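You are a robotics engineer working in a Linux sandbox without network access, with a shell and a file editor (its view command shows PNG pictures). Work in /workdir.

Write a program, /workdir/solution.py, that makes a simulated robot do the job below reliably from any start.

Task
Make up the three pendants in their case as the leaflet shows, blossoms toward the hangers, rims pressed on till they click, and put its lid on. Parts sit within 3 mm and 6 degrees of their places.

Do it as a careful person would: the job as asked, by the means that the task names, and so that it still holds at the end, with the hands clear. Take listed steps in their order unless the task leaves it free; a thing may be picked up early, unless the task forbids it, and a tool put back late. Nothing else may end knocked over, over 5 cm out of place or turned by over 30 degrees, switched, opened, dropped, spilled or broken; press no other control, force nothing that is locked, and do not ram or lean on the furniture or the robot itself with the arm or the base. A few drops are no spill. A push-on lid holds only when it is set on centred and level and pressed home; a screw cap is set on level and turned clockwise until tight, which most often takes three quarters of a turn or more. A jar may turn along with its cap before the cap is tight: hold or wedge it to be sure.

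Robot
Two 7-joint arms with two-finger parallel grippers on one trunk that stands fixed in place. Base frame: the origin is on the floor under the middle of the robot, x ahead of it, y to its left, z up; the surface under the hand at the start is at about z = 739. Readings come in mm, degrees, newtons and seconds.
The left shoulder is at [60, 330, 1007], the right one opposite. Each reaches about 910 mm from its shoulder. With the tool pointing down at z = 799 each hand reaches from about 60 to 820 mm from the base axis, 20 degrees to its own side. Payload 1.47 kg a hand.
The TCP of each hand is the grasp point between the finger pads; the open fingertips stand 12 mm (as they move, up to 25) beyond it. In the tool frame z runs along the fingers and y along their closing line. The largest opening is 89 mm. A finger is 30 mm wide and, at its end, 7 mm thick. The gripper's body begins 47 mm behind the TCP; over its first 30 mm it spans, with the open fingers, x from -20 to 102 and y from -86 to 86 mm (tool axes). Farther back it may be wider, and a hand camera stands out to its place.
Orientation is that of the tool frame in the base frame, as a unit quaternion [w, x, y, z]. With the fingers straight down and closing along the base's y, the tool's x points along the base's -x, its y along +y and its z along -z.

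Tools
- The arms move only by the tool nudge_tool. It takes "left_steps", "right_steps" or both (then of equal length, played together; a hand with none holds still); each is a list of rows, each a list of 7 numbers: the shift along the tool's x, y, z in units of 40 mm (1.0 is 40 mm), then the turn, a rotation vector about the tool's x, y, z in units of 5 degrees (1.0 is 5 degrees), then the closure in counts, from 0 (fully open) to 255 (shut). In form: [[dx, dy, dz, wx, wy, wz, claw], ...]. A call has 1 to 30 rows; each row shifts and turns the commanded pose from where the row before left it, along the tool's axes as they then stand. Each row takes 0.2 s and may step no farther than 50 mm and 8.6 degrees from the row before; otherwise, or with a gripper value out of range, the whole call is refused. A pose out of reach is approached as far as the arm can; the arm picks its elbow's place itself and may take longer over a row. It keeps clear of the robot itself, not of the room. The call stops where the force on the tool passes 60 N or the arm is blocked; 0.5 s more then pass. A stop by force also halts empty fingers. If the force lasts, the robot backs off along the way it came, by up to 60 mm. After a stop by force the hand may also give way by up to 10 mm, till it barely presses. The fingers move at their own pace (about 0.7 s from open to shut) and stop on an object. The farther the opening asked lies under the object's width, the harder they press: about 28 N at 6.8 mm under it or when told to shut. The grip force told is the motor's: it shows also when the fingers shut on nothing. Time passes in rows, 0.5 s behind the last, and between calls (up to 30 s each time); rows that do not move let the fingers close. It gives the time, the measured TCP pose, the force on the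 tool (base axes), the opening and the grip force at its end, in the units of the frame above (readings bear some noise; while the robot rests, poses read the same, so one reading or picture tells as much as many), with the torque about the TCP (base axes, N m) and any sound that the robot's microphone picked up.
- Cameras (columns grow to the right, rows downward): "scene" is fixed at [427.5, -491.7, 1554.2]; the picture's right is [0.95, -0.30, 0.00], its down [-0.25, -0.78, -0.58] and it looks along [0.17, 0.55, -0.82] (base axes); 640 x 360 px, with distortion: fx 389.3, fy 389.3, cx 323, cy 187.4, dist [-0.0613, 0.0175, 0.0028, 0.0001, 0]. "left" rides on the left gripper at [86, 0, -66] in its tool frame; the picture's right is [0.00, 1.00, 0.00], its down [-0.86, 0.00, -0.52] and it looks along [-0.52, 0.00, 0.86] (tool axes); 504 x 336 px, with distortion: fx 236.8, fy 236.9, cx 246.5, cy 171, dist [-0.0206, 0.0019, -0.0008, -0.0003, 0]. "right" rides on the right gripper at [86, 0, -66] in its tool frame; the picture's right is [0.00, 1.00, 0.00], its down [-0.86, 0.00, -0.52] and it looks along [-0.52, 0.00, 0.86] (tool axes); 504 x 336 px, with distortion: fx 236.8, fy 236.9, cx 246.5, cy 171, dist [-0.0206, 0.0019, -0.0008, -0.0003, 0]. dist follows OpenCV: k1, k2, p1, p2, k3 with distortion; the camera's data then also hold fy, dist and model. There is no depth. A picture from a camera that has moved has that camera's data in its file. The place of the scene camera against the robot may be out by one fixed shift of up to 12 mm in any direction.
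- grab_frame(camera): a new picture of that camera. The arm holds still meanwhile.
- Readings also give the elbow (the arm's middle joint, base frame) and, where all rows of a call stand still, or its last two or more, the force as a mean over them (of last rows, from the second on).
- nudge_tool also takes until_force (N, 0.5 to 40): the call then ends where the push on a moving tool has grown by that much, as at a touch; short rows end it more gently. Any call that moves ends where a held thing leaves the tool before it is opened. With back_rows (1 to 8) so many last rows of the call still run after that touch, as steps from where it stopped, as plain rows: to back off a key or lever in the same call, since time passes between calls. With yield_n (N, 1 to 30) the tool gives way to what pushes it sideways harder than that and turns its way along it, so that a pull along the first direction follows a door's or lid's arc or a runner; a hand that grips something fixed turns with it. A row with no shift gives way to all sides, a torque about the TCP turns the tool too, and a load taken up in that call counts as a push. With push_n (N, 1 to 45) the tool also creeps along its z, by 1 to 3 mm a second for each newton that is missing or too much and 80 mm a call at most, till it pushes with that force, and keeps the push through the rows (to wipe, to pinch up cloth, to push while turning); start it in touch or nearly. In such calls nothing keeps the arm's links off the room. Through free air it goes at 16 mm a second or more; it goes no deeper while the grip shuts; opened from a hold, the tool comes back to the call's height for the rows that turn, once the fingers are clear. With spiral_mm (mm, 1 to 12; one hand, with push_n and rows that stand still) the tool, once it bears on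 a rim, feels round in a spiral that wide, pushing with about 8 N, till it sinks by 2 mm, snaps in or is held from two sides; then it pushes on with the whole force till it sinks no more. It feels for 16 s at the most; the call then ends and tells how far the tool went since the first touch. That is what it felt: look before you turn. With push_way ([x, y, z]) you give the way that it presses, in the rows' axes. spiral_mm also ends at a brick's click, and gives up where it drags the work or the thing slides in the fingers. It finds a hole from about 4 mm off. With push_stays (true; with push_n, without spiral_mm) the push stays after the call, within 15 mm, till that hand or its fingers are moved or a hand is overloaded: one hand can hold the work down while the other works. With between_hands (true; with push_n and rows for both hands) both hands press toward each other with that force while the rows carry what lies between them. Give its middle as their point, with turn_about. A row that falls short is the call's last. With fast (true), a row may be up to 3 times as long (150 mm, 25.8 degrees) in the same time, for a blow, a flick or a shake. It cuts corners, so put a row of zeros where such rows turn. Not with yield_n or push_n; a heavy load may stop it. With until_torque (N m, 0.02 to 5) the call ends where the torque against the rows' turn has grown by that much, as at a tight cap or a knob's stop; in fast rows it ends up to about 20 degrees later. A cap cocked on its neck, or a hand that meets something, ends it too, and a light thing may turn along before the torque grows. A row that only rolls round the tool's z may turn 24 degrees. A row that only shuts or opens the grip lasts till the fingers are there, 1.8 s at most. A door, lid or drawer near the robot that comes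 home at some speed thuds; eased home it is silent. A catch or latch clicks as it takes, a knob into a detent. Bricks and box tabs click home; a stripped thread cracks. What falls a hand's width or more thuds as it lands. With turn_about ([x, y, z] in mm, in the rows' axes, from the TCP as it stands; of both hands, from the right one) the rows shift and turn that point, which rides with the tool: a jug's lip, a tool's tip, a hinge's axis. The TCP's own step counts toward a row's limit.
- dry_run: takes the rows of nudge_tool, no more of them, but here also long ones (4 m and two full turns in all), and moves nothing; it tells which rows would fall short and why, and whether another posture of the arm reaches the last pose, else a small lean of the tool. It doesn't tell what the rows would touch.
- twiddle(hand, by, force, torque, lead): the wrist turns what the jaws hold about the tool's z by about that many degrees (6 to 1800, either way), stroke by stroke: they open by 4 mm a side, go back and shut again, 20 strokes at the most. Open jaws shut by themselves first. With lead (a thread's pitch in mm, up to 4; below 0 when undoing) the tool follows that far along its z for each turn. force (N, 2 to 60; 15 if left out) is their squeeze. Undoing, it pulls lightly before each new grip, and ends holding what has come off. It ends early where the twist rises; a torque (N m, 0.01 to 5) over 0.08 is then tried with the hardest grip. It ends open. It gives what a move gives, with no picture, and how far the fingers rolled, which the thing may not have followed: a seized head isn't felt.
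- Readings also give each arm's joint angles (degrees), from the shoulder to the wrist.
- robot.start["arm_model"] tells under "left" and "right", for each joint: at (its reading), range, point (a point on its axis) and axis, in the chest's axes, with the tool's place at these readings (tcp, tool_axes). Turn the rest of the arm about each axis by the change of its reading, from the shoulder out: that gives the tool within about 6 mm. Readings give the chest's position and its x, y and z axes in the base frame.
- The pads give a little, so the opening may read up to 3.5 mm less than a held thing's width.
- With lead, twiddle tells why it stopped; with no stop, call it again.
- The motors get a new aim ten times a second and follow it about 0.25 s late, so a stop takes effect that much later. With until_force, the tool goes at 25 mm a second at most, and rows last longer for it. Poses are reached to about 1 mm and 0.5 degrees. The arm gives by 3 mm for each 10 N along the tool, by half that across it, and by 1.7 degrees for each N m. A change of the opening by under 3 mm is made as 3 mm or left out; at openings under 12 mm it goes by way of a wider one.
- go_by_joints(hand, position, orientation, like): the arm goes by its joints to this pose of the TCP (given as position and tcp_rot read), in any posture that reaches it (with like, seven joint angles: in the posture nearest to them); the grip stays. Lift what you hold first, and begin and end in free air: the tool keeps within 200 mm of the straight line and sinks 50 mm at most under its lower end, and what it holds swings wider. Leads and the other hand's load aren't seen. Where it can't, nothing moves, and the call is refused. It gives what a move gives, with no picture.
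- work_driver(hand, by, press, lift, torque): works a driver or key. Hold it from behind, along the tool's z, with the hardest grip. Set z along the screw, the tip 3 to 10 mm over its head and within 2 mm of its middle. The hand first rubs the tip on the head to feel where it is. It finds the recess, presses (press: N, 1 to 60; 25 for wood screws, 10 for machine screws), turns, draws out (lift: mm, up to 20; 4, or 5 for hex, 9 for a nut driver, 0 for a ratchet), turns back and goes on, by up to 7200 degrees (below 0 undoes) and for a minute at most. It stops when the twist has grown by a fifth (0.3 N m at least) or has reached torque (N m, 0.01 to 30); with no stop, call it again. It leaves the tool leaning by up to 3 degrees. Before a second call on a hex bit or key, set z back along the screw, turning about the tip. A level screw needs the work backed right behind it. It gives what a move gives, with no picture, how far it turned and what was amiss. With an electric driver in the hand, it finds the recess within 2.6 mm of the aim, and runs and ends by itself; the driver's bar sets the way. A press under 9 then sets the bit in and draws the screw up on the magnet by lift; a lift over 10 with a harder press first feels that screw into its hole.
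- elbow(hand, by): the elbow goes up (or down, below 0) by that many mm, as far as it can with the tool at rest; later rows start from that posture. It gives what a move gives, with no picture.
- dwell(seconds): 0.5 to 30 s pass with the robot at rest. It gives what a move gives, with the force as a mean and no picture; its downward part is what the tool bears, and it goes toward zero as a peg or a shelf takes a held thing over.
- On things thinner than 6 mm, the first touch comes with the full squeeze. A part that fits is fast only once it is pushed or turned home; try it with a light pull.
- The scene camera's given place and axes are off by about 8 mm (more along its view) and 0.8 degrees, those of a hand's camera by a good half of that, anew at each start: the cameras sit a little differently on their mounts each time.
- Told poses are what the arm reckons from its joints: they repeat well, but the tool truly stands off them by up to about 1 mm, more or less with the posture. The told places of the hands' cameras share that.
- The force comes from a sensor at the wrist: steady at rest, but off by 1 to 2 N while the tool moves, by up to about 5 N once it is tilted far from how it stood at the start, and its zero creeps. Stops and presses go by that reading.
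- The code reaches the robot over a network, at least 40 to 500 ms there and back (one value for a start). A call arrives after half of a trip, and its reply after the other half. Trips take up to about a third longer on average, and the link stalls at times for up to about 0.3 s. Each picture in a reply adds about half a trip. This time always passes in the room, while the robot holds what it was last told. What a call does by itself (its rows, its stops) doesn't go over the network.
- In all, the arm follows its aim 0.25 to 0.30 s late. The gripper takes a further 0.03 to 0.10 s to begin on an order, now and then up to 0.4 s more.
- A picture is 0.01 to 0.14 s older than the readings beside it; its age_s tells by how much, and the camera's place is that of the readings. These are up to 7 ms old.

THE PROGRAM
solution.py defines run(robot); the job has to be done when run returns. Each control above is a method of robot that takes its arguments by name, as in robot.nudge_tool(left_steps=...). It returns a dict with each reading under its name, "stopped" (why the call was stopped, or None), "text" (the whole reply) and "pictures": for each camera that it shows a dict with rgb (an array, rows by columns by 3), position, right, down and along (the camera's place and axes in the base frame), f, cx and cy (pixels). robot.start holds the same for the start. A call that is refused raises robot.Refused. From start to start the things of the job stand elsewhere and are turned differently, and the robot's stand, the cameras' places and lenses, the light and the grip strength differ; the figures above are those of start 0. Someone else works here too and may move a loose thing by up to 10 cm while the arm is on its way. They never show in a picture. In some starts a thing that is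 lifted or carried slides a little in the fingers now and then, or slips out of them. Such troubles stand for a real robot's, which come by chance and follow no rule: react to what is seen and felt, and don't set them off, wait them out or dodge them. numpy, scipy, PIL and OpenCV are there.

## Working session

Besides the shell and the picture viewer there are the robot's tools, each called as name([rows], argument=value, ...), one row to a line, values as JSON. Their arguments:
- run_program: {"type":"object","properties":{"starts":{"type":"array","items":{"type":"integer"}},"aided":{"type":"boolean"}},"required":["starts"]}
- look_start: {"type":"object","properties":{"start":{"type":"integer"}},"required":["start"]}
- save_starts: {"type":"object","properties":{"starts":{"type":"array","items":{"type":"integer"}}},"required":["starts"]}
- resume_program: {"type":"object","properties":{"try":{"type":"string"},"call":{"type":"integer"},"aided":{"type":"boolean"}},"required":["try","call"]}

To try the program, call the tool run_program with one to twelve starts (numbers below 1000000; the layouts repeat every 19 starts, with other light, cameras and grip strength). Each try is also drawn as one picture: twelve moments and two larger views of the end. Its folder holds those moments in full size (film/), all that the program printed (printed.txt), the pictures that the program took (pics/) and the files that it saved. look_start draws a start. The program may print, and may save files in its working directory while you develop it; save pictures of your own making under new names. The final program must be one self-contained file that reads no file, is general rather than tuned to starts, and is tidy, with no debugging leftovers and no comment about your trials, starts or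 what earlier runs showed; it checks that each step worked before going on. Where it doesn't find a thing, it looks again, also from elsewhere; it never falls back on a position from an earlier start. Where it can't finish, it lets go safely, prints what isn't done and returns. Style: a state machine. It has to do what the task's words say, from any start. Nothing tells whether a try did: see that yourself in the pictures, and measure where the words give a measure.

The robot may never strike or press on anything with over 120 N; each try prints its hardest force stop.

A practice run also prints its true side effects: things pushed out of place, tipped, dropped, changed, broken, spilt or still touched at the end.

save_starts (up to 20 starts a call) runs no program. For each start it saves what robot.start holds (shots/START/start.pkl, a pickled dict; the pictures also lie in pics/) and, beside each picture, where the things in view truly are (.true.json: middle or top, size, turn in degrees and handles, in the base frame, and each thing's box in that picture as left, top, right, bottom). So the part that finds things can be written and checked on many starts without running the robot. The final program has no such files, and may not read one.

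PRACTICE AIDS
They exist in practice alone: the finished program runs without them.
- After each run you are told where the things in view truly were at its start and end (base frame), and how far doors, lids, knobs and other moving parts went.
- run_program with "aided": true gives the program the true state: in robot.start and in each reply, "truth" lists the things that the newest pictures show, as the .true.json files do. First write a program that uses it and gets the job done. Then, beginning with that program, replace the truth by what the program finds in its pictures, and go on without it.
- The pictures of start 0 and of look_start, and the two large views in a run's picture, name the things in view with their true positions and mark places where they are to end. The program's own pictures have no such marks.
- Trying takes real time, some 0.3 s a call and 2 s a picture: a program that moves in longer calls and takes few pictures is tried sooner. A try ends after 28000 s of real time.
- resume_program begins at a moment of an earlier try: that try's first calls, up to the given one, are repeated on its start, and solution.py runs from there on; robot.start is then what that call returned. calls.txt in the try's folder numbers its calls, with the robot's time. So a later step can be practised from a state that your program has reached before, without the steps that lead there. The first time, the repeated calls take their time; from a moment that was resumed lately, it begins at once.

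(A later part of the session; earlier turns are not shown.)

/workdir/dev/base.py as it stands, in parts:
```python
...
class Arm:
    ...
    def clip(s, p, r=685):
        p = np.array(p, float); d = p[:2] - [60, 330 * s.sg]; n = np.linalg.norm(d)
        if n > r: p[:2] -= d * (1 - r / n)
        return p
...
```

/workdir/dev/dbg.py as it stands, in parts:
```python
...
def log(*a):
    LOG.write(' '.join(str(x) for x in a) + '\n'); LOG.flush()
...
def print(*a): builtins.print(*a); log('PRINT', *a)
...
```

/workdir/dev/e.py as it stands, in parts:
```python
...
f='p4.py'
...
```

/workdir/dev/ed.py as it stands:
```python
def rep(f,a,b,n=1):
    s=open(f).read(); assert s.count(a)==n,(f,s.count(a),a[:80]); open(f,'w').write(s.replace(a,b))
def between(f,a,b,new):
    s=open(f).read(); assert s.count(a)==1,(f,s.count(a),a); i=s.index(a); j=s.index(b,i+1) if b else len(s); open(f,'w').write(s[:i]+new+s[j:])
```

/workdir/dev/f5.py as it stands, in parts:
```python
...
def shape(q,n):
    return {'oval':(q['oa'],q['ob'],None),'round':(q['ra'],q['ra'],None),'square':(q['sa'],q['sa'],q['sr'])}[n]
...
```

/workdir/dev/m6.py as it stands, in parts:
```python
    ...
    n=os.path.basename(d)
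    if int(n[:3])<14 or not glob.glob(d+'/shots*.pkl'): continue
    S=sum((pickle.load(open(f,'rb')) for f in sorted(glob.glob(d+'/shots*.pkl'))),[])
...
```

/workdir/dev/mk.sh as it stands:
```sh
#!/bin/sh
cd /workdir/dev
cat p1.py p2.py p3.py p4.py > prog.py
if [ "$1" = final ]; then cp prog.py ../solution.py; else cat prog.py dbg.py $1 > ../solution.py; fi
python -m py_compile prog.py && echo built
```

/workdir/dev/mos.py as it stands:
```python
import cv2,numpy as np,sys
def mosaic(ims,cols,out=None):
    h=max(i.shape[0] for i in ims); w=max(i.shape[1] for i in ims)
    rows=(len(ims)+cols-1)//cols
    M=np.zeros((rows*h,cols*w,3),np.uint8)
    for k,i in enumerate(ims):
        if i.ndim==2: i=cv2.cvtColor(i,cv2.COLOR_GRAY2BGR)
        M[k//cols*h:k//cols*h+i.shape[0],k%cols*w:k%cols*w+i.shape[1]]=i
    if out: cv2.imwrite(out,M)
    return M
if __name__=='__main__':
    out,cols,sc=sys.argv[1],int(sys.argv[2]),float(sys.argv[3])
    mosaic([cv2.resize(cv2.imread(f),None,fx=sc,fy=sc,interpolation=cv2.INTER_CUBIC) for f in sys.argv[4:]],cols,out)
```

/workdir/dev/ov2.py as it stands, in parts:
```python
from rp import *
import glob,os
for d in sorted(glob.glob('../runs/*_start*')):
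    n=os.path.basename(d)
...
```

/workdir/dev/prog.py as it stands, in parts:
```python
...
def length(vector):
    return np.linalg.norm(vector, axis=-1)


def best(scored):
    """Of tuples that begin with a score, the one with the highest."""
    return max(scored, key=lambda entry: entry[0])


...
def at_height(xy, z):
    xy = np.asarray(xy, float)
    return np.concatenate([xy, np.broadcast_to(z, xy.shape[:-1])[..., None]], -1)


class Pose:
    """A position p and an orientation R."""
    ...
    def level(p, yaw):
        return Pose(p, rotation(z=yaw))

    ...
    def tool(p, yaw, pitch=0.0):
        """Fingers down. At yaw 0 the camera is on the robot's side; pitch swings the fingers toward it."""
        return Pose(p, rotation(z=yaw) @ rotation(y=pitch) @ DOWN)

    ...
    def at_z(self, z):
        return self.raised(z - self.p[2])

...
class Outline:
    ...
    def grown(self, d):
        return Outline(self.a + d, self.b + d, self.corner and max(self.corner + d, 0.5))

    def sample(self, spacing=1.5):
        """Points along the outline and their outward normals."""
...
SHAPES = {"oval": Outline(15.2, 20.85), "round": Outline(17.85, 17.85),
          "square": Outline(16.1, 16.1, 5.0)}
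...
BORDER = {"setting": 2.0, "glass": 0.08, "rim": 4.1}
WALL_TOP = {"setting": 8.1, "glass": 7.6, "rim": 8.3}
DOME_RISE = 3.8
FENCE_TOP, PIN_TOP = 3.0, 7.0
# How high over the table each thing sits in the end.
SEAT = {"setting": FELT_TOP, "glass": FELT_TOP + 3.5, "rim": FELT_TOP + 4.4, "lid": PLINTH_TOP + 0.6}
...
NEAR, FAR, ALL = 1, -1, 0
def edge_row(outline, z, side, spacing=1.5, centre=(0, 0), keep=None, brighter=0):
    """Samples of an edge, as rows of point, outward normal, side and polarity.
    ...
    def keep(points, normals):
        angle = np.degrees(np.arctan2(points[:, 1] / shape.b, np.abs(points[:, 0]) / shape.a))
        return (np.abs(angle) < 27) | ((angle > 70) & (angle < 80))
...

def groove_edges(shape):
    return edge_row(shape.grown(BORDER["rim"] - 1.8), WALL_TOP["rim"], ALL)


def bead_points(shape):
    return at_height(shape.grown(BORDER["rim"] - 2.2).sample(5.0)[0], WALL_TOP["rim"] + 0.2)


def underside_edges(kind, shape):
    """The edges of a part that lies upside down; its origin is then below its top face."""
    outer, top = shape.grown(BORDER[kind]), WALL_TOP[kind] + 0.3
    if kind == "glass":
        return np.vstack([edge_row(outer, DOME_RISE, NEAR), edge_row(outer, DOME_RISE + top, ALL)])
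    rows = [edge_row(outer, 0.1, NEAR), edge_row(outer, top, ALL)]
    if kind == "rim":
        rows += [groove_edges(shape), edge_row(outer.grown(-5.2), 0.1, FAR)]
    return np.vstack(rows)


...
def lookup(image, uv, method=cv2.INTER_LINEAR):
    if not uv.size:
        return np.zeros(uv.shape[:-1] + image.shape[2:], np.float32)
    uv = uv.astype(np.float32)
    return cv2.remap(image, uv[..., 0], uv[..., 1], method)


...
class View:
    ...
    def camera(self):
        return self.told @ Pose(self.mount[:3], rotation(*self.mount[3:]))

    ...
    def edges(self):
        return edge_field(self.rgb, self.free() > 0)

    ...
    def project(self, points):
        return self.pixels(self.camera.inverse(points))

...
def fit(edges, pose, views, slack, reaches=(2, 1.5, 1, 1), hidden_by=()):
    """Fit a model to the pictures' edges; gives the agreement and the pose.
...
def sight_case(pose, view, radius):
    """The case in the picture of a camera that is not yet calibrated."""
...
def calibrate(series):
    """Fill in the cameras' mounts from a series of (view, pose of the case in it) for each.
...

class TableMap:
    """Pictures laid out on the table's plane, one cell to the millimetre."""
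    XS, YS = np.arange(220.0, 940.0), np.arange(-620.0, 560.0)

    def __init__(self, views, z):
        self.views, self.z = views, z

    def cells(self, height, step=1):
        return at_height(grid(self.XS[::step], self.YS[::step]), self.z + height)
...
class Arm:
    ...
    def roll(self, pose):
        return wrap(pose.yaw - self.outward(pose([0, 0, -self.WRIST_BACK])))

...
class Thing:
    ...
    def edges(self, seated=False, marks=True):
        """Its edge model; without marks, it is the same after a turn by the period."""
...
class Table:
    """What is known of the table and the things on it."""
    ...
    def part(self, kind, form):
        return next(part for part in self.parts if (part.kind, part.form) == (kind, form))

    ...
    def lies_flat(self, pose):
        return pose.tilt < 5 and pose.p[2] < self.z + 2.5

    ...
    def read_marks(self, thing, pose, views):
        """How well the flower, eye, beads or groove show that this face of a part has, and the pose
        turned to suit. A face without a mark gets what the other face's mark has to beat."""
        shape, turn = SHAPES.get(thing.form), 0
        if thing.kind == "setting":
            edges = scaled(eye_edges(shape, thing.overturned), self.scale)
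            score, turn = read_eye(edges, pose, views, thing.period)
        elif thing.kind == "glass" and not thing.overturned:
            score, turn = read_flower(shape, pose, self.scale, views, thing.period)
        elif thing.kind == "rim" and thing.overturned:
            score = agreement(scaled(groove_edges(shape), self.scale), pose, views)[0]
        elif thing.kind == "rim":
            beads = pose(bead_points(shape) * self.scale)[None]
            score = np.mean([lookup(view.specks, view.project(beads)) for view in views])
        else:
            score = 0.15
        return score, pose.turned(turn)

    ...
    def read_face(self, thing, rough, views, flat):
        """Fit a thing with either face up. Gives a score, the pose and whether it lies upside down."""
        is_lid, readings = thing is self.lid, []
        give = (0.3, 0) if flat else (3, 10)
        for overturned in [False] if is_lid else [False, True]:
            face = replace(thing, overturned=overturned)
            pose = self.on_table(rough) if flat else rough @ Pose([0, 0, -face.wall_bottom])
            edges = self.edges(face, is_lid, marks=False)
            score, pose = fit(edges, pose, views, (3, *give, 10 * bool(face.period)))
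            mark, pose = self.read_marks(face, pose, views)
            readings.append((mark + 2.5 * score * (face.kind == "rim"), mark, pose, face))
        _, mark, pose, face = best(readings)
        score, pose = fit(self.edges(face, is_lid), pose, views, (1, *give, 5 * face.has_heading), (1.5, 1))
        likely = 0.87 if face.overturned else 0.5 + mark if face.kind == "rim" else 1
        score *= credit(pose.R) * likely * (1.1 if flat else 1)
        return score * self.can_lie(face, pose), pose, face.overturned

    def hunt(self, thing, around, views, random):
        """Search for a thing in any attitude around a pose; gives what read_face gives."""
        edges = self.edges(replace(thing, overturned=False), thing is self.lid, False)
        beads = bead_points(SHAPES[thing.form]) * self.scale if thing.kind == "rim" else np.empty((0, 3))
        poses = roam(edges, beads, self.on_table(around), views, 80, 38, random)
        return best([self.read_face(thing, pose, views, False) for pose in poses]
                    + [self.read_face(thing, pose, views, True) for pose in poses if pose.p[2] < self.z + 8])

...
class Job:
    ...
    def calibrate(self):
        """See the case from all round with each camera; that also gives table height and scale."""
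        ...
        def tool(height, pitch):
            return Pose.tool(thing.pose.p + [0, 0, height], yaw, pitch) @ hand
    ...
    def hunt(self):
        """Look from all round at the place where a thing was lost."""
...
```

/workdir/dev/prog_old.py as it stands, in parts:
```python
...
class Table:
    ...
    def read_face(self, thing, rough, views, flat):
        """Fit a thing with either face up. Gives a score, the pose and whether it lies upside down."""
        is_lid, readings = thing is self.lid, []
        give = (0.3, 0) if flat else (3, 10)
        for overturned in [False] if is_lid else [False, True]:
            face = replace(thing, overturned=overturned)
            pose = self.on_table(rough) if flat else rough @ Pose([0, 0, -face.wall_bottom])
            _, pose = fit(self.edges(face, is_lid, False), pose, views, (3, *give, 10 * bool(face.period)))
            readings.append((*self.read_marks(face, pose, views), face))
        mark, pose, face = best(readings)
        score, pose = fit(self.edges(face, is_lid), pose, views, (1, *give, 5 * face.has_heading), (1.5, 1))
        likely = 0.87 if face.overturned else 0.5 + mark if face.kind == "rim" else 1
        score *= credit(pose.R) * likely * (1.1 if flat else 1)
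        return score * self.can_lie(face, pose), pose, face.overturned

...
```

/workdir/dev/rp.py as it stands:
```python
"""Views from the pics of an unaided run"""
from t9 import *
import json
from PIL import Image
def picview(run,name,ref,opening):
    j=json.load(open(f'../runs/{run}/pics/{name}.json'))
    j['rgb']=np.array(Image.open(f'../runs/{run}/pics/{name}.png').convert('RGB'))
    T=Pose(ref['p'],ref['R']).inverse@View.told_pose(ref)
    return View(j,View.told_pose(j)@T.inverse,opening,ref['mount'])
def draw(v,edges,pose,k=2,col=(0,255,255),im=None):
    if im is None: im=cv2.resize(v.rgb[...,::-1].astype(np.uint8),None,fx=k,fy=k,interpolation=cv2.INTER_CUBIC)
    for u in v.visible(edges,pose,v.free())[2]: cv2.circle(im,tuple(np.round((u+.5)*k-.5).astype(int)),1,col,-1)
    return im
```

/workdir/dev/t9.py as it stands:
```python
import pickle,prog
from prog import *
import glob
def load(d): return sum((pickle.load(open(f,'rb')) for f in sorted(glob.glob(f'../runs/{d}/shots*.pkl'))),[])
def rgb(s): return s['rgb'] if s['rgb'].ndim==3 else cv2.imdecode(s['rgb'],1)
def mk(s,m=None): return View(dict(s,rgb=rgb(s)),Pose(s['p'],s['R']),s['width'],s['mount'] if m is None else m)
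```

View /workdir/runs/032_start305/film.png

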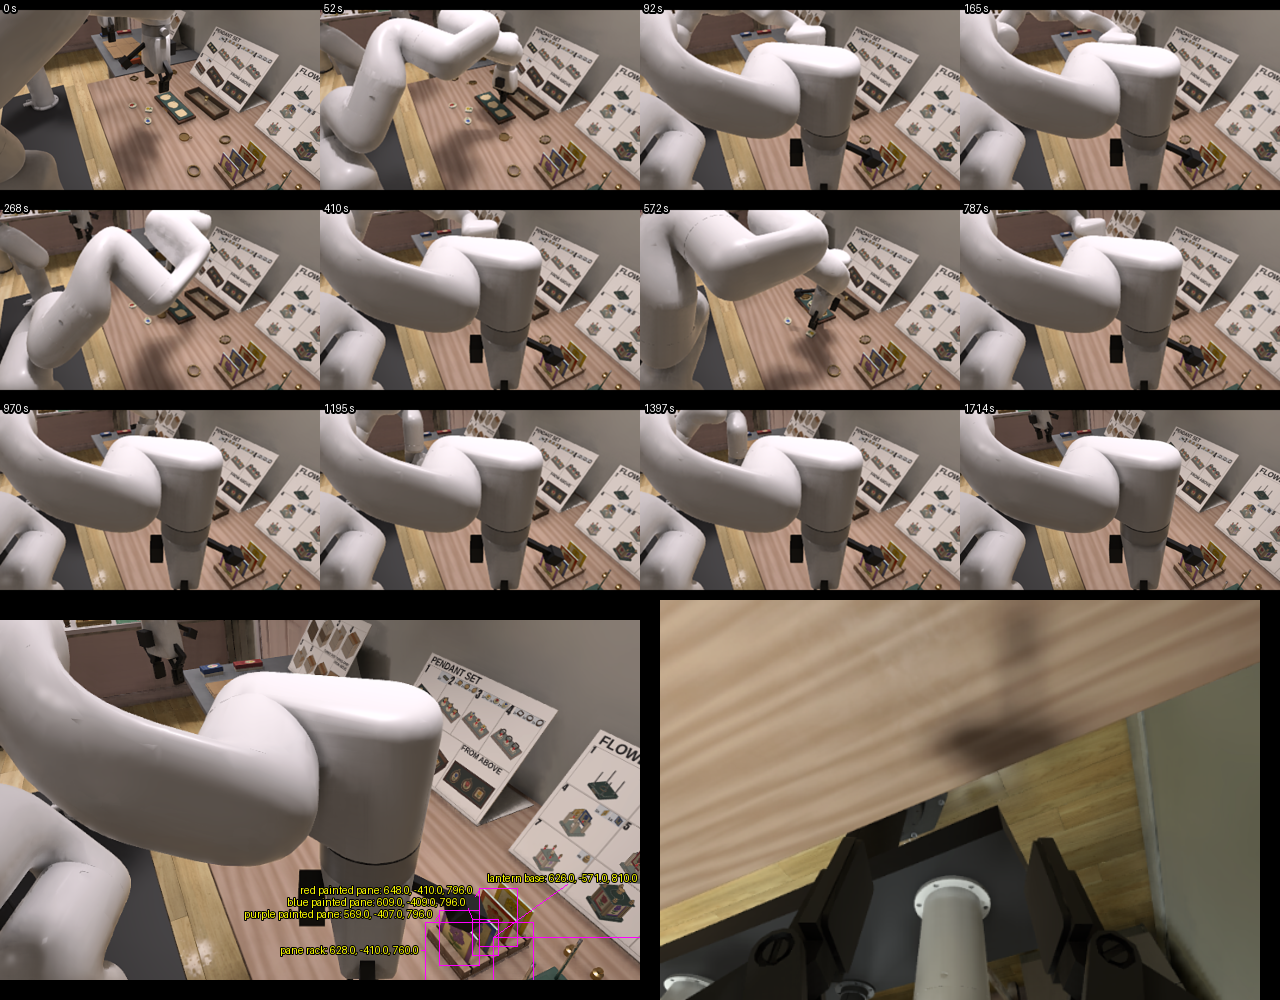

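```bash
cd /workdir/dev; cat > pv.py <<'E'
"""Contact sheet of an unaided run's hand pictures: run first last step"""
import sys,glob,json,cv2,numpy as np
from mos import mosaic
run=sys.argv[1]; a,b,st=map(int,sys.argv[2:5])
F=sorted(glob.glob(f'../runs/{run}/pics/*_[lr]*.png'),key=lambda f:int(f.split('/')[-1].split('_')[0]))
print(len(F)); ims=[]
for i in range(a,min(b,len(F)),st):
    im=cv2.resize(cv2.imread(F[i]),(300,200),interpolation=cv2.INTER_AREA); j=json.load(open(F[i][:-4]+'.json'))
    cv2.putText(im,f"{i} {F[i].split('/')[-1][:-4]} {np.round(j['position']).astype(int)}",(2,195),0,0.45,(0,255,255),1); ims.append(im)
mosaic(ims,6,'/workdir/view/a.png')
E
python3 pv.py 032_start305 118 262 4
```

```text
215
```

View /workdir/view/a.png

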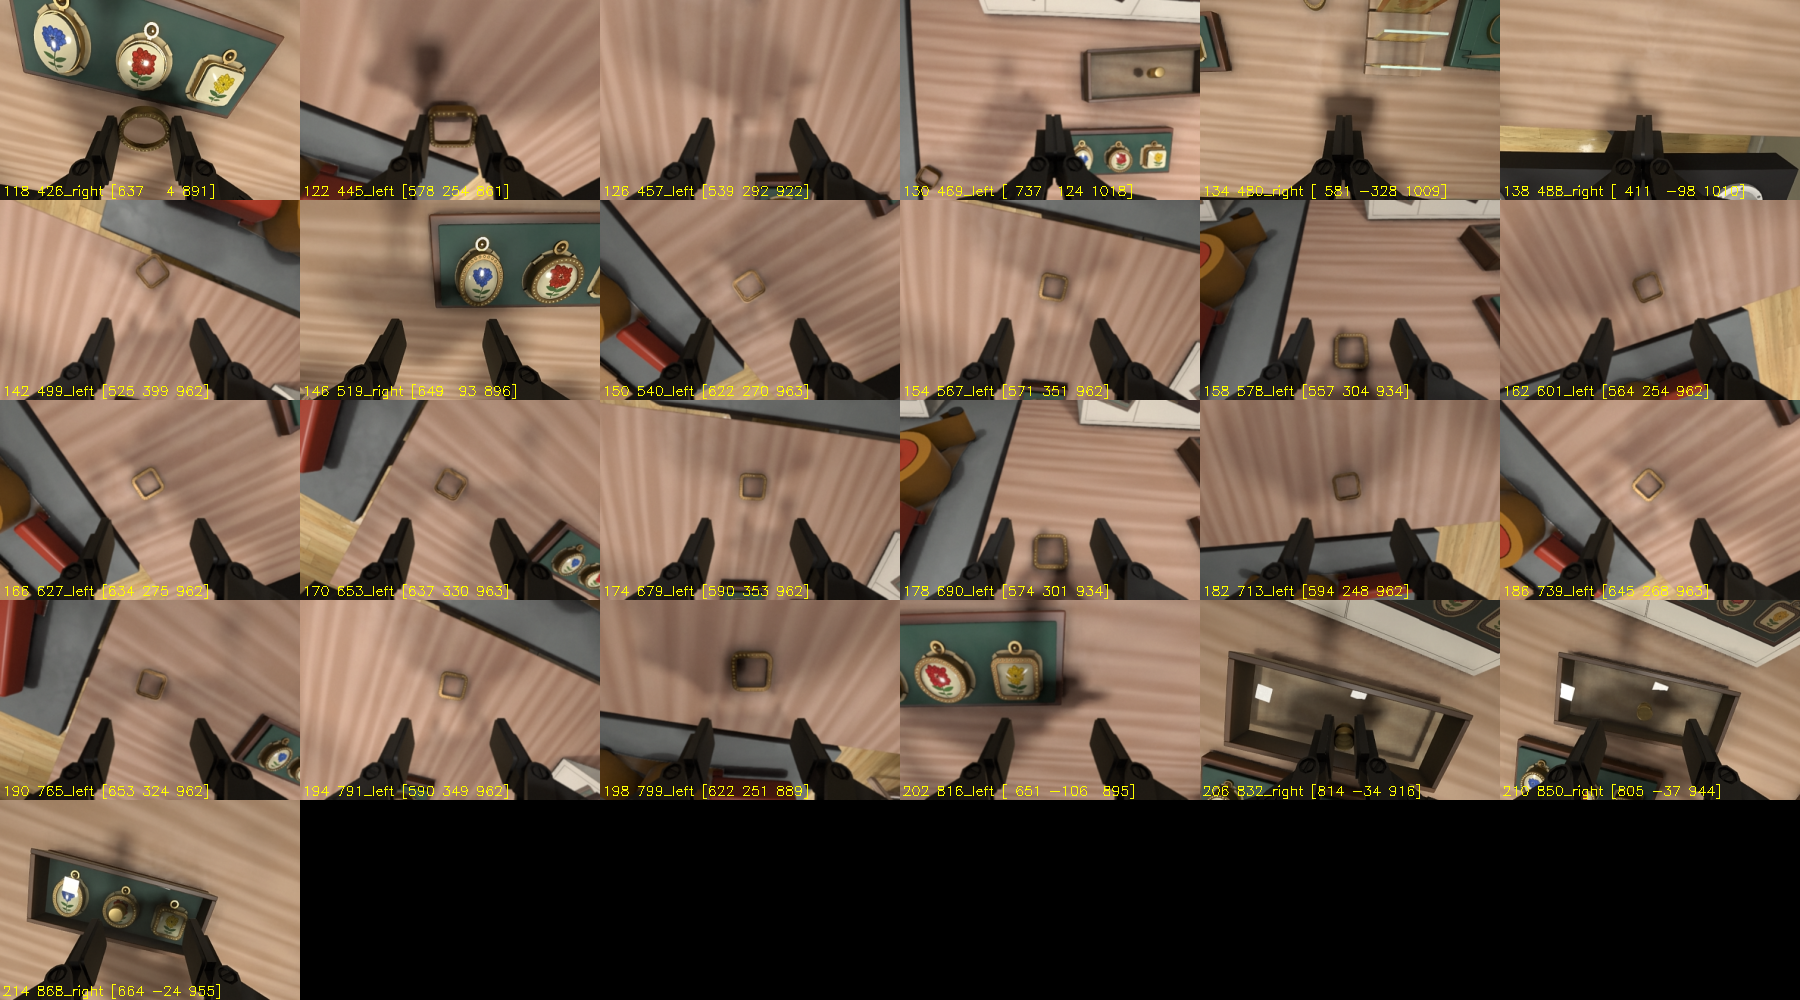

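```bash
cd /workdir/dev; cat > recal.py <<'E'
"""Redo the calibration of an unaided run from its pics"""
from rp import *
import glob
def names(run): return [f.split('/')[-1][:-4] for f in sorted(glob.glob(f'../runs/{run}/pics/*_[lr]*.png'),key=lambda f:int(f.split('/')[-1].split('_')[0]))]
def setup(run,c):
    S=load('031_start203'); ref={h:dict([s for s in S if s['hand']==h][-1],mount=np.zeros(6)) for h in('left','right')}
    N=names(run); N=N[2:] if N[0].split('_')[0]==N[1].split('_')[0] else N
    ser={'right':[],'left':[]}
    for n in N[12:32]:
        h=n.split('_')[1]; v=picview(run,n,ref[h],0); ser[h].append((v,sight_case(c,v,20)[1]))
    z,scale,e=calibrate(list(ser.values())); T=Table(z); T.scale=scale; T.case=c.at_z(z); print('calib',z,scale,e)
    return T,lambda n,w=66: picview(run,n,ref[n.split('_')[1]],w)
E
cat > ov3.py <<'E'
from recal import *
from mos import mosaic
run='032_start305'; T,view=setup(run,Pose.level([603,-6,748],-88)); N=names(run); print(N[:4]); t=T.part('rim','square')
idx=[i for i in range(139,198) if N[i].endswith('left') and view(N[i]).camera.p[2]>950]; print(idx)
ims=[];keep=[]
for k in range(0,len(idx)-3,4):
    V=[view(N[i]) for i in idx[k:k+4]]
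    sc,p,ov=T.hunt(t,Pose([570,320,T.z]),V,np.random.default_rng(0)); o=[]
    for f in (False,True):
        f=replace(t,overturned=f); s1,P=fit(T.edges(f),p,V,(3,.3,0,10)); o+=[s1,T.read_marks(f,P,V)[0]]
    print(idx[k],p.p.round(),'up %.2f beads %.2f | down %.2f groove %.2f'%tuple(o),ov,round(sc,2))
    keep.append(([dict(v.picture,p=v.tool.p,R=v.tool.R,width=66,mount=v.mount) for v in V],p.p,p.R,T.z,T.scale))
    for v in V:
        u=v.project(p.p[None])[0].astype(int); im=v.rgb[max(u[1]-36,0):u[1]+36,u[0]-36:u[0]+36,::-1].astype(np.uint8); ims.append(cv2.resize(im,(216,216),interpolation=cv2.INTER_CUBIC))
mosaic(ims,8,'/workdir/view/a.png'); pickle.dump(keep,open('rim305.pkl','wb'))
E
python3 ov3.py
```

```text
calib 748.2655937274019 1.0188012097642183 0.4010733836437711
['000_left', '000_right', '005_left', '007_left']
[139, 140, 141, 142, 149, 150, 151, 152, 154, 155, 156, 157, 159, 160, 161, 162, 164, 165, 166, 167, 169, 170, 171, 172, 174, 175, 176, 177, 179, 180, 181, 182, 184, 185, 186, 187, 189, 190, 191, 192, 194, 195, 196, 197]
139 [540. 373. 749.] up 0.57 beads 0.03 | down 0.54 groove 0.56 True 0.52
149 [581. 300. 748.] up 0.55 beads 0.03 | down 0.52 groove 0.51 True 0.5
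154 [585. 301. 749.] up 0.57 beads 0.23 | down 0.50 groove 0.52 True 0.48
159 [589. 301. 748.] up 0.53 beads 0.01 | down 0.50 groove 0.47 True 0.48
164 [594. 302. 748.] up 0.58 beads 0.27 | down 0.52 groove 0.49 True 0.49
169 [596. 301. 748.] up 0.54 beads 0.02 | down 0.51 groove 0.51 True 0.49
174 [601. 300. 748.] up 0.59 beads 0.26 | down 0.52 groove 0.50 True 0.49
179 [604. 300. 748.] up 0.55 beads 0.02 | down 0.52 groove 0.48 True 0.5
184 [607. 301. 748.] up 0.60 beads 0.23 | down 0.52 groove 0.52 True 0.5
189 [609. 300. 748.] up 0.55 beads 0.02 | down 0.53 groove 0.49 True 0.51
194 [613. 303. 748.] up 0.58 beads 0.28 | down 0.50 groove 0.45 True 0.48
```

View /workdir/view/a.png

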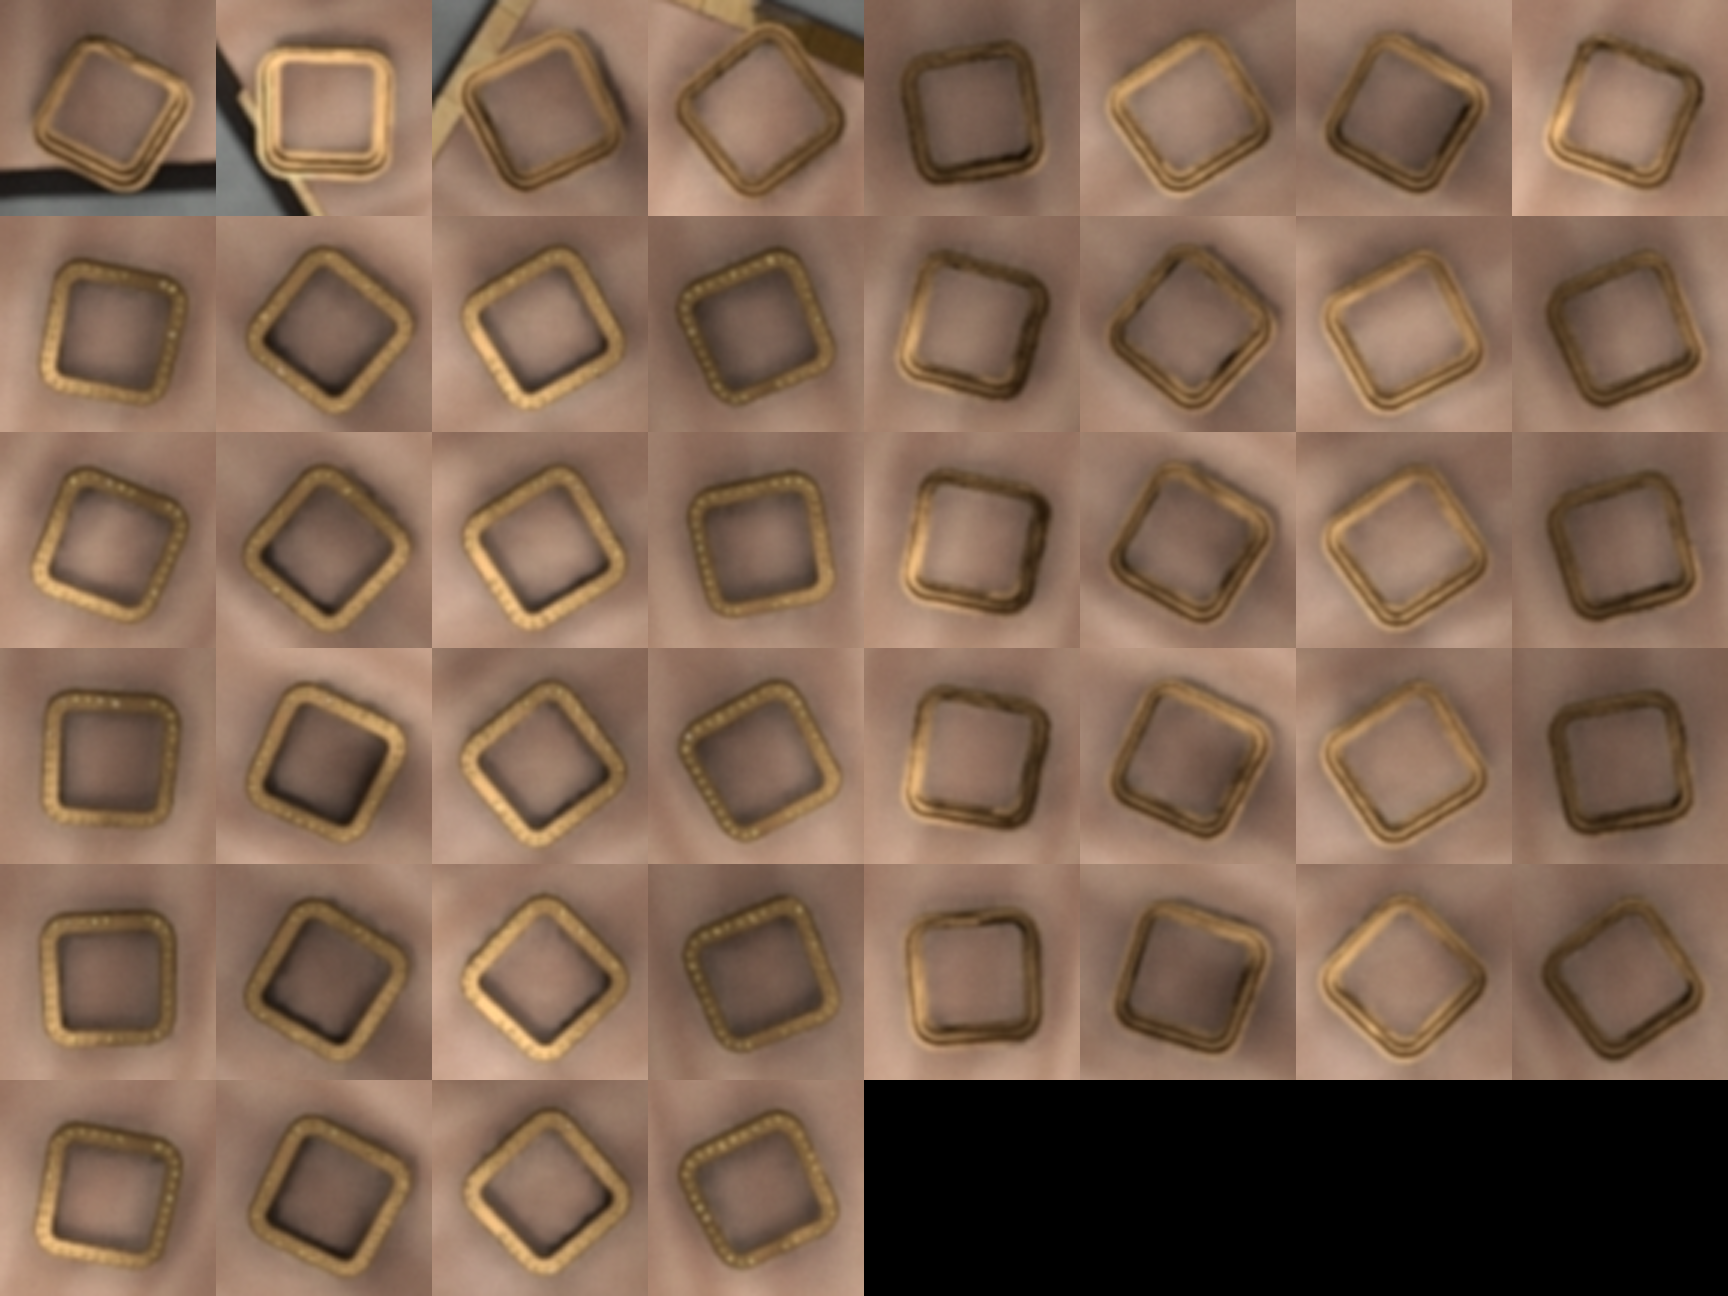

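```bash
cd /workdir/dev; python3 - <<'E'
s=open('ov2.py').read()
s=s.replace("import glob,os","import glob,os\nK=[]").replace("        o=[]\n","        K.append(([S[i] for i in H[k:k+4]],p.p,p.R,T.z,T.scale,t.form,ov,(n,H[k]))); continue\n        o=[]\n")
s+='''
for i,k in enumerate(pickle.load(open('rim305.pkl','rb'))):
    K.append(([dict(x,rgb=cv2.imencode('.png',x['rgb'])[1]) for x in k[0]],*k[1:],'square',i==0 or i%2==1,('305',i)))
pickle.dump(K,open('rims.pkl','wb'))
'''
open('ov4.py','w').write(s)
E
timeout 560 python3 ov4.py; cat > ov5.py <<'E'
from rp import *
K=pickle.load(open('rims.pkl','rb'))
def ring(shape,d):
    p=shape.grown(BORDER['rim']-d).sample(0.1)[0]; p=p[np.argsort(np.arctan2(p[:,1],p[:,0]))]
    s=np.r_[0,np.cumsum(length(np.diff(p,axis=0)))]; u=np.linspace(0,s[-1],256,endpoint=False)
    return np.c_[np.interp(u,s,p[:,0]),np.interp(u,s,p[:,1])],s[-1]
for ss,p,R,z,scale,form,ov,name in sorted(K,key=lambda k:(k[6],k[5])):
    V=[mk(s) for s in ss]; T=Table(z); T.scale=scale; t=T.part('rim',form); P=Pose(p,R)
    _,P=fit(T.edges(t),P,V,(3,.3,0,10) if T.lies_flat(P) else (3,3,10,10))
    xy,L=ring(SHAPES[form],2.2); pts=P(at_height(xy,8.5)*scale)[None]; pw=0
    for v in V:
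        b=np.log(lookup(v.rgb,v.project(pts),cv2.INTER_CUBIC)[0].mean(1).clip(0)+20); pw=pw+np.abs(np.fft.rfft(b)/128)**2/4
    k=np.arange(len(pw)); band=(k>L/5.5)&(k<L/2.8); kk=k[band][pw[band].argmax()]
    print(ov,form,name,'n',kk,'pitch %.2f'%(L/kk),'amp %.3f'%np.sqrt(pw[kk]),'ratio %.1f'%np.sqrt(pw[kk]/np.median(pw[band])),'tilt',round(P.tilt))
E
python3 ov5.py
```

```text
False oval ('014_start12', 123) n 36 pitch 3.49 amp 0.061 ratio 7.0 tilt 1
False oval ('014_start16', 135) n 36 pitch 3.49 amp 0.280 ratio 18.1 tilt 30
False oval ('014_start16', 155) n 36 pitch 3.49 amp 0.217 ratio 13.4 tilt 30
False oval ('014_start16', 171) n 36 pitch 3.49 amp 0.185 ratio 10.1 tilt 29
False oval ('014_start17', 169) n 36 pitch 3.49 amp 0.203 ratio 11.3 tilt 2
False oval ('015_start11', 156) n 36 pitch 3.49 amp 0.271 ratio 15.5 tilt 20
False oval ('015_start11', 161) n 35 pitch 3.59 amp 0.086 ratio 5.6 tilt 0
False oval ('015_start16', 169) n 36 pitch 3.49 amp 0.329 ratio 18.5 tilt 24
False oval ('015_start16', 174) n 36 pitch 3.49 amp 0.331 ratio 18.9 tilt 24
False oval ('015_start16', 190) n 36 pitch 3.49 amp 0.309 ratio 17.1 tilt 24
False oval ('015_start2', 170) n 36 pitch 3.49 amp 0.455 ratio 24.2 tilt 20
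False oval ('015_start2', 175) n 36 pitch 3.49 amp 0.141 ratio 7.6 tilt 0
False oval ('015_start6', 149) n 36 pitch 3.49 amp 0.141 ratio 8.3 tilt 3
False oval ('015_start6', 154) n 36 pitch 3.49 amp 0.060 ratio 4.2 tilt 0
False oval ('024_start68', 64) n 36 pitch 3.49 amp 0.130 ratio 10.4 tilt 0
False round ('014_start12', 144) n 36 pitch 3.44 amp 0.064 ratio 5.8 tilt 2
False round ('014_start17', 187) n 36 pitch 3.44 amp 0.190 ratio 10.4 tilt 1
False round ('015_start11', 178) n 36 pitch 3.44 amp 0.296 ratio 13.0 tilt 20
False round ('027_start86', 118) n 36 pitch 3.44 amp 0.155 ratio 7.9 tilt 0
False round ('030_start207', 70) n 36 pitch 3.44 amp 0.091 ratio 6.8 tilt 0
False round ('031_start212', 98) n 35 pitch 3.54 amp 0.150 ratio 5.3 tilt 0
False square ('014_start12', 132) n 36 pitch 3.67 amp 0.108 ratio 7.2 tilt 0
False square ('014_start17', 178) n 36 pitch 3.67 amp 0.134 ratio 7.1 tilt 1
False square ('015_start11', 144) n 36 pitch 3.67 amp 0.272 ratio 6.7 tilt 26
False square ('015_start11', 149) n 35 pitch 3.77 amp 0.071 ratio 3.8 tilt 0
False square ('015_start16', 152) n 36 pitch 3.67 amp 0.276 ratio 12.0 tilt 31
False square ('015_start16', 157) n 35 pitch 3.77 amp 0.091 ratio 5.9 tilt 0
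False square ('015_start2', 190) n 36 pitch 3.67 amp 0.096 ratio 7.6 tilt 0
False square ('015_start6', 137) n 35 pitch 3.77 amp 0.077 ratio 6.0 tilt 0
False square ('023_start60', 75) n 36 pitch 3.67 amp 0.113 ratio 5.7 tilt 1
False square ('029_start204', 81) n 36 pitch 3.67 amp 0.040 ratio 5.6 tilt 0
False square ('031_start212', 110) n 36 pitch 3.67 amp 0.046 ratio 5.1 tilt 0
False square ('031_start212', 120) n 36 pitch 3.67 amp 0.099 ratio 6.8 tilt 0
False square ('305', 2) n 36 pitch 3.67 amp 0.025 ratio 5.1 tilt 0
False square ('305', 4) n 35 pitch 3.77 amp 0.021 ratio 3.9 tilt 0
False square ('305', 6) n 36 pitch 3.67 amp 0.025 ratio 4.1 tilt 0
False square ('305', 8) n 36 pitch 3.67 amp 0.024 ratio 4.5 tilt 0
False square ('305', 10) n 36 pitch 3.67 amp 0.030 ratio 5.4 tilt 0
True oval ('016_start7', 63) n 36 pitch 3.49 amp 0.009 ratio 2.0 tilt 0
True oval ('016_start9', 52) n 27 pitch 4.66 amp 0.009 ratio 2.1 tilt 0
True oval ('017_start7', 55) n 25 pitch 5.03 amp 0.010 ratio 2.4 tilt 0
True round ('016_start9', 34) n 24 pitch 5.17 amp 0.007 ratio 1.7 tilt 0
True square ('014_start16', 128) n 27 pitch 4.89 amp 0.011 ratio 2.0 tilt 0
True square ('014_start16', 151) n 38 pitch 3.48 amp 0.016 ratio 2.2 tilt 0
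True square ('015_start2', 163) n 26 pitch 5.08 amp 0.017 ratio 1.6 tilt 0
True square ('015_start2', 185) n 32 pitch 4.13 amp 0.014 ratio 1.8 tilt 0
True square ('015_start6', 127) n 30 pitch 4.40 amp 0.012 ratio 2.2 tilt 0
True square ('015_start6', 132) n 27 pitch 4.89 amp 0.010 ratio 1.9 tilt 0
True square ('016_start7', 51) n 26 pitch 5.08 amp 0.028 ratio 1.6 tilt 0
True square ('305', 0) n 28 pitch 4.72 amp 0.007 ratio 3.0 tilt 0
True square ('305', 1) n 27 pitch 4.89 amp 0.007 ratio 2.4 tilt 0
True square ('305', 3) n 25 pitch 5.28 amp 0.006 ratio 2.6 tilt 0
True square ('305', 5) n 26 pitch 5.08 amp 0.007 ratio 2.8 tilt 0
True square ('305', 7) n 27 pitch 4.89 amp 0.006 ratio 2.2 tilt 0
True square ('305', 9) n 27 pitch 4.89 amp 0.005 ratio 2.1 tilt 0
```

```bash
cd /workdir/dev; cat > ov6.py <<'E'
exec(open('ov5.py').read().split('for ss,p')[0])
import collections
R_=collections.defaultdict(lambda:([],[]))
for ss,p,R,z,scale,form,ov,name in K:
    V=[mk(s) for s in ss]; T=Table(z); T.scale=scale; t=T.part('rim',form); P=Pose(p,R)
    _,P=fit(T.edges(t),P,V,(3,.3,0,10) if T.lies_flat(P) else (3,3,10,10))
    for ds in ((1.8,),(2.2,),(2.6,),(1.6,2.2,2.8)):
        pts=np.array([P(at_height(ring(SHAPES[form],d)[0],8.5)*scale) for d in ds])
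        F=np.array([np.fft.rfft(np.log(lookup(v.rgb,v.project(pts)).mean((0,2))+20))/128 for v in V])
        side=np.r_[29:34,39:44]
        pw=(abs(F)**2).mean(0); pc=abs(F.mean(0))**2; pn=(abs(F)**2/(abs(F[:,side])**2).mean(1,keepdims=True)).mean(0)
        for nm,w in (('inc',pw),('coh',pc),('norm',pn)):
            for b,sl in (('36',[36]),('35-37',[35,36,37])):
                R_[ds,nm,b][ov].append(np.sqrt(w[sl].mean()/w[side].mean()))
for k,(u,d) in R_.items(): print(k,'up',np.sort(u)[:4].round(1),'down',np.sort(d)[-3:].round(1),'gap %.1f'%(min(u)/max(d)))
E
python3 ov6.py
```

```text
((1.8,), 'inc', '36') up [1.4 1.8 1.9 2.9] down [1.3 1.4 1.8] gap 0.8
((1.8,), 'inc', '35-37') up [2.6 2.7 3.  3. ] down [1.1 1.3 1.4] gap 1.8
((1.8,), 'coh', '36') up [0.5 0.5 0.7 0.8] down [2.3 2.4 2.5] gap 0.2
((1.8,), 'coh', '35-37') up [2.1 2.1 2.1 2.6] down [1.6 1.7 1.7] gap 1.2
((1.8,), 'norm', '36') up [1.2 1.8 2.5 2.6] down [1.5 1.5 1.7] gap 0.7
((1.8,), 'norm', '35-37') up [2.3 3.  3.  3.1] down [1.2 1.2 1.7] gap 1.3
((2.2,), 'inc', '36') up [2.8 2.9 3.2 3.5] down [1.4 1.5 1.9] gap 1.5
((2.2,), 'inc', '35-37') up [3.3 3.4 3.5 3.7] down [1.1 1.3 1.4] gap 2.4
((2.2,), 'coh', '36') up [1.1 1.2 2.5 2.7] down [1.4 1.9 2.2] gap 0.5
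((2.2,), 'coh', '35-37') up [2.3 2.8 2.9 3. ] down [1.3 1.3 1.5] gap 1.6
((2.2,), 'norm', '36') up [2.5 2.7 3.  3.6] down [1.4 1.6 1.6] gap 1.5
((2.2,), 'norm', '35-37') up [3.2 3.5 3.5 3.6] down [1.1 1.2 1.2] gap 2.7
((2.6,), 'inc', '36') up [3.  3.1 3.4 3.5] down [1.4 1.5 1.5] gap 2.0
((2.6,), 'inc', '35-37') up [3.1 3.4 3.5 3.5] down [1.2 1.2 1.3] gap 2.5
((2.6,), 'coh', '36') up [0.7 1.3 1.8 3. ] down [1.5 1.7 1.7] gap 0.4
((2.6,), 'coh', '35-37') up [2.9 3.1 3.1 3.4] down [1.3 1.3 1.5] gap 2.0
((2.6,), 'norm', '36') up [2.7 3.3 3.4 3.4] down [1.2 1.3 1.5] gap 1.8
((2.6,), 'norm', '35-37') up [3.1 3.3 3.4 3.4] down [1.1 1.2 1.3] gap 2.4
((1.6, 2.2, 2.8), 'inc', '36') up [2.8 2.9 3.2 3.2] down [1.3 1.7 1.8] gap 1.6
((1.6, 2.2, 2.8), 'inc', '35-37') up [3.5 3.8 3.8 3.8] down [1.1 1.2 1.4] gap 2.6
((1.6, 2.2, 2.8), 'coh', '36') up [0.5 0.9 1.  2.3] down [1.8 2.  2.5] gap 0.2
((1.6, 2.2, 2.8), 'coh', '35-37') up [2.5 2.9 3.1 3.1] down [1.4 1.5 1.7] gap 1.4
((1.6, 2.2, 2.8), 'norm', '36') up [2.5 2.8 3.  3.1] down [1.4 1.5 1.8] gap 1.3
((1.6, 2.2, 2.8), 'norm', '35-37') up [3.6 3.6 3.8 3.9] down [1.1 1.2 1.3] gap 2.8
```

```bash
cd /workdir/dev; cp prog.py old_v2.py; python3 - <<'E'
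from ed import *
between('p1.py','def groove_edges(','def underside_edges(','''def bead_line(shape, count):
    """Evenly spaced points along the ring of beads on a rim."""
    xy = shape.grown(BORDER["rim"] - 2.2).sample(0.1)[0]
    xy = xy[np.argsort(np.arctan2(xy[:, 1], xy[:, 0]))]
    way = np.cumsum(length(xy - np.roll(xy, 1, 0)))
    return at_height(xy[np.searchsorted(way, np.arange(count) * way[-1] / count)], WALL_TOP["rim"] + 0.2)


''')
rep('p1.py','rows += [groove_edges(shape), edge_row(outer.grown(-5.2), 0.1, FAR)]','rows += [edge_row(outer.grown(-1.8), WALL_TOP[kind], ALL), edge_row(outer.grown(-5.2), 0.1, FAR)]')
rep('p1.py','DOME_RISE = 3.8\n','DOME_RISE = 3.8\nBEADS = 36\n')
rep('p1.py','''class TableMap:''','''def read_beads(shape, pose, scale, views):
    """How well a rim's beads show (up to 1): the brightness around it ripples at their spacing."""
    line = pose(bead_line(shape, 256) * scale)[None]
    light = [np.log(lookup(view.rgb, view.project(line))[0].mean(1) + 20) for view in views]
    power = (np.abs(np.fft.rfft(light)) ** 2).mean(0)
    off = np.abs(np.arange(len(power)) - BEADS)
    ripple = np.sqrt(power[off < 2].mean() / (power[(off > 2) & (off < 8)].mean() + 1e-6))
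    return np.clip((ripple - 1.6) / 3.3, 0, 1)


class TableMap:''')
between('p3.py','''        elif thing.kind == "rim" and thing.overturned:''','''        else:
            score = 0.15''','''        elif thing.kind == "rim" and not thing.overturned:
            score = read_beads(shape, pose, self.scale, views)
''')
rep('p3.py','''        """How well the flower, eye, beads or groove show that this face of a part has, and the pose
        turned to suit.''','''        """How well the eye, flower or beads show that this face of a part has, and the pose
        turned to suit.''')
rep('p3.py','''            edges = self.edges(face, is_lid, marks=False)
            score, pose = fit(edges, pose, views, (3, *give, 10 * bool(face.period)))
            mark, pose = self.read_marks(face, pose, views)
            readings.append((mark + 2.5 * score * (face.kind == "rim"), mark, pose, face))
        _, mark, pose, face = best(readings)
''','''            _, pose = fit(self.edges(face, is_lid, False), pose, views, (3, *give, 10 * bool(face.period)))
            readings.append((*self.read_marks(face, pose, views), face))
        mark, pose, face = best(readings)
''')
rep('p3.py','bead_points(SHAPES[thing.form]) *','bead_line(SHAPES[thing.form], 26) *')
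E
./mk.sh; sed -i 's/if int(n\[:3\])<14 or/if int(n[:3])<14 or int(n[:3])>31 or/; s/or .setting. in s\[.thing.\] or/or (sys.argv[3] not in s["thing"] if len(sys.argv)>3 else "setting" in s["thing"]) or/' m6.py; (timeout 560 python3 m6.py old_v2 hunt rim > h_old.txt &  timeout 560 python3 m6.py prog hunt rim > h_new.txt; wait); paste h_old.txt h_new.txt | awk -F'\t' '{split($2,a," "); $2=substr($2,index($2,"rim")+3); print}' | cut -c1-130
```

```text
built
014_start12 123 oval rim 0.67  (0.7, -0.3, 0) 1  0.89  (0.7, -0.3, 0) 1
014_start12 132 square rim 0.73  (0.9, -0.1, 0) 0  0.87  (0.9, -0.1, 0) 0
014_start12 144 round rim 0.67  (0.3, 0.3, 0) 2  0.85  (0.3, 0.3, 0) 2
014_start16 128 square rim 0.50 over (0.0, -0.3, 180) 0  0.50 over (0.3, -0.6, 180) 0
014_start16 135 oval rim 0.44  (0.4, 0.6, 30) 30  0.47  (0.4, 0.6, 30) 30
014_start16 151 square rim 0.48 over (0.2, 0.8, 180) 0  0.48 over (0.3, 0.8, 180) 0
014_start16 155 oval rim 0.49  (0.6, 0.6, 30) 30  0.52  (0.6, 0.6, 30) 30
014_start17 169 oval rim 0.73  (1.5, -0.1, 0) 2  0.77  (1.5, -0.1, 0) 2
014_start17 178 square rim 0.77  (0.6, -0.2, 0) 1  0.83  (0.6, -0.2, 0) 1
014_start17 187 round rim 0.75  (0.6, -0.2, 0) 1  0.79  (0.6, -0.2, 0) 1
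015_start11 144 square rim 0.38  (0.4, 0.2, 23) 26  0.40  (0.4, 0.1, 23) 26
015_start11 149 square rim 0.85  (0.7, 1.7, 0) 0  0.81  (0.7, 1.7, 0) 0
015_start11 156 oval rim 0.67  (0.2, 0.4, 19) 20  0.71  (0.2, 0.4, 19) 20
015_start11 161 oval rim 0.89  (0.8, 1.0, 0) 0  1.05  (0.8, 1.0, 0) 0
015_start16 152 square rim 0.55  (0.1, 0.1, 30) 31  0.58  (0.1, 0.1, 30) 31
015_start16 157 square rim 0.77  (0.6, 0.8, 0) 0  0.83  (0.6, 0.8, 0) 0
015_start16 169 oval rim 0.47  (0.9, -0.2, 22) 24  0.48  (0.9, -0.2, 22) 24
015_start16 174 oval rim 0.46  (0.6, 0.1, 22) 24  0.47  (0.6, 0.1, 22) 24
015_start2 163 square rim 0.46 over (0.6, 0.1, 180) 0  0.46 over (0.5, 0.0, 180) 0
015_start2 170 oval rim 0.62  (0.2, -0.2, 20) 20  0.63  (0.2, -0.2, 20) 20
015_start2 175 oval rim 0.89  (0.7, 0.8, 0) 0  0.99  (0.7, 0.8, 0) 0
015_start2 185 square rim 0.47 over (1.0, -0.2, 180) 0  0.47 over (1.0, -0.2, 180) 0
015_start6 127 square rim 0.50 over (0.8, -0.2, 180) 0  0.51 over (0.8, -0.8, 180) 0
015_start6 132 square rim 0.49 over (0.5, 0.2, 180) 0  0.49 over (0.5, 0.4, 180) 0
015_start6 137 square rim 0.73  (0.4, 1.2, 0) 0  0.94  (0.4, 1.2, 0) 0
015_start6 149 oval rim 0.71  (0.7, 0.5, 0) 3  0.77  (0.7, 0.5, 0) 3
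016_start7 51 square rim 0.49 over (1.1, -2.1, 180) 0  0.49 over (1.3, -1.8, 180) 0
016_start7 63 oval rim 0.48 over (1.8, -5.5, 168) 0  0.48 over (1.8, -5.5, 168) 0
016_start9 34 round rim 0.50 over (1.0, 0.3, 180) 0  0.50 over (0.9, 0.3, 180) 0
016_start9 52 oval rim 0.48 over (0.6, 0.3, 180) 0  0.48 over (0.6, 0.3, 180) 0
017_start7 55 oval rim 0.51 over (1.3, 0.9, 0) 0  0.51 over (1.3, 0.9, 0) 0
017_start9 52 oval rim 0.49 over (163.3, 0.1, 0) 0  0.49 over (163.3, 0.1, 0) 0
023_start60 75 square rim 0.81  (0.5, 0.3, 0) 1  0.73  (0.5, 0.3, 0) 1
024_start68 64 oval rim 0.80  (1.7, 0.2, 0) 0  0.96  (1.7, 0.2, 0) 0
027_start86 118 round rim 0.76  (0.8, 1.3, 0) 0  0.89  (0.8, 1.3, 0) 0
029_start204 81 square rim 0.58  (0.2, 1.8, 0) 0  0.91  (0.2, 1.8, 0) 0
030_start207 70 round rim 0.77  (0.6, 0.5, 0) 0  0.93  (0.6, 0.5, 0) 0
031_start212 98 round rim 0.80  (0.6, 0.4, 0) 0  0.80  (0.6, 0.4, 0) 0
031_start212 110 square rim 0.62  (0.5, 0.8, 0) 0  0.80  (0.5, 0.8, 0) 0
031_start212 120 square rim 0.70  (0.4, -0.2, 0) 0  0.80  (0.4, -0.2, 0) 0
```

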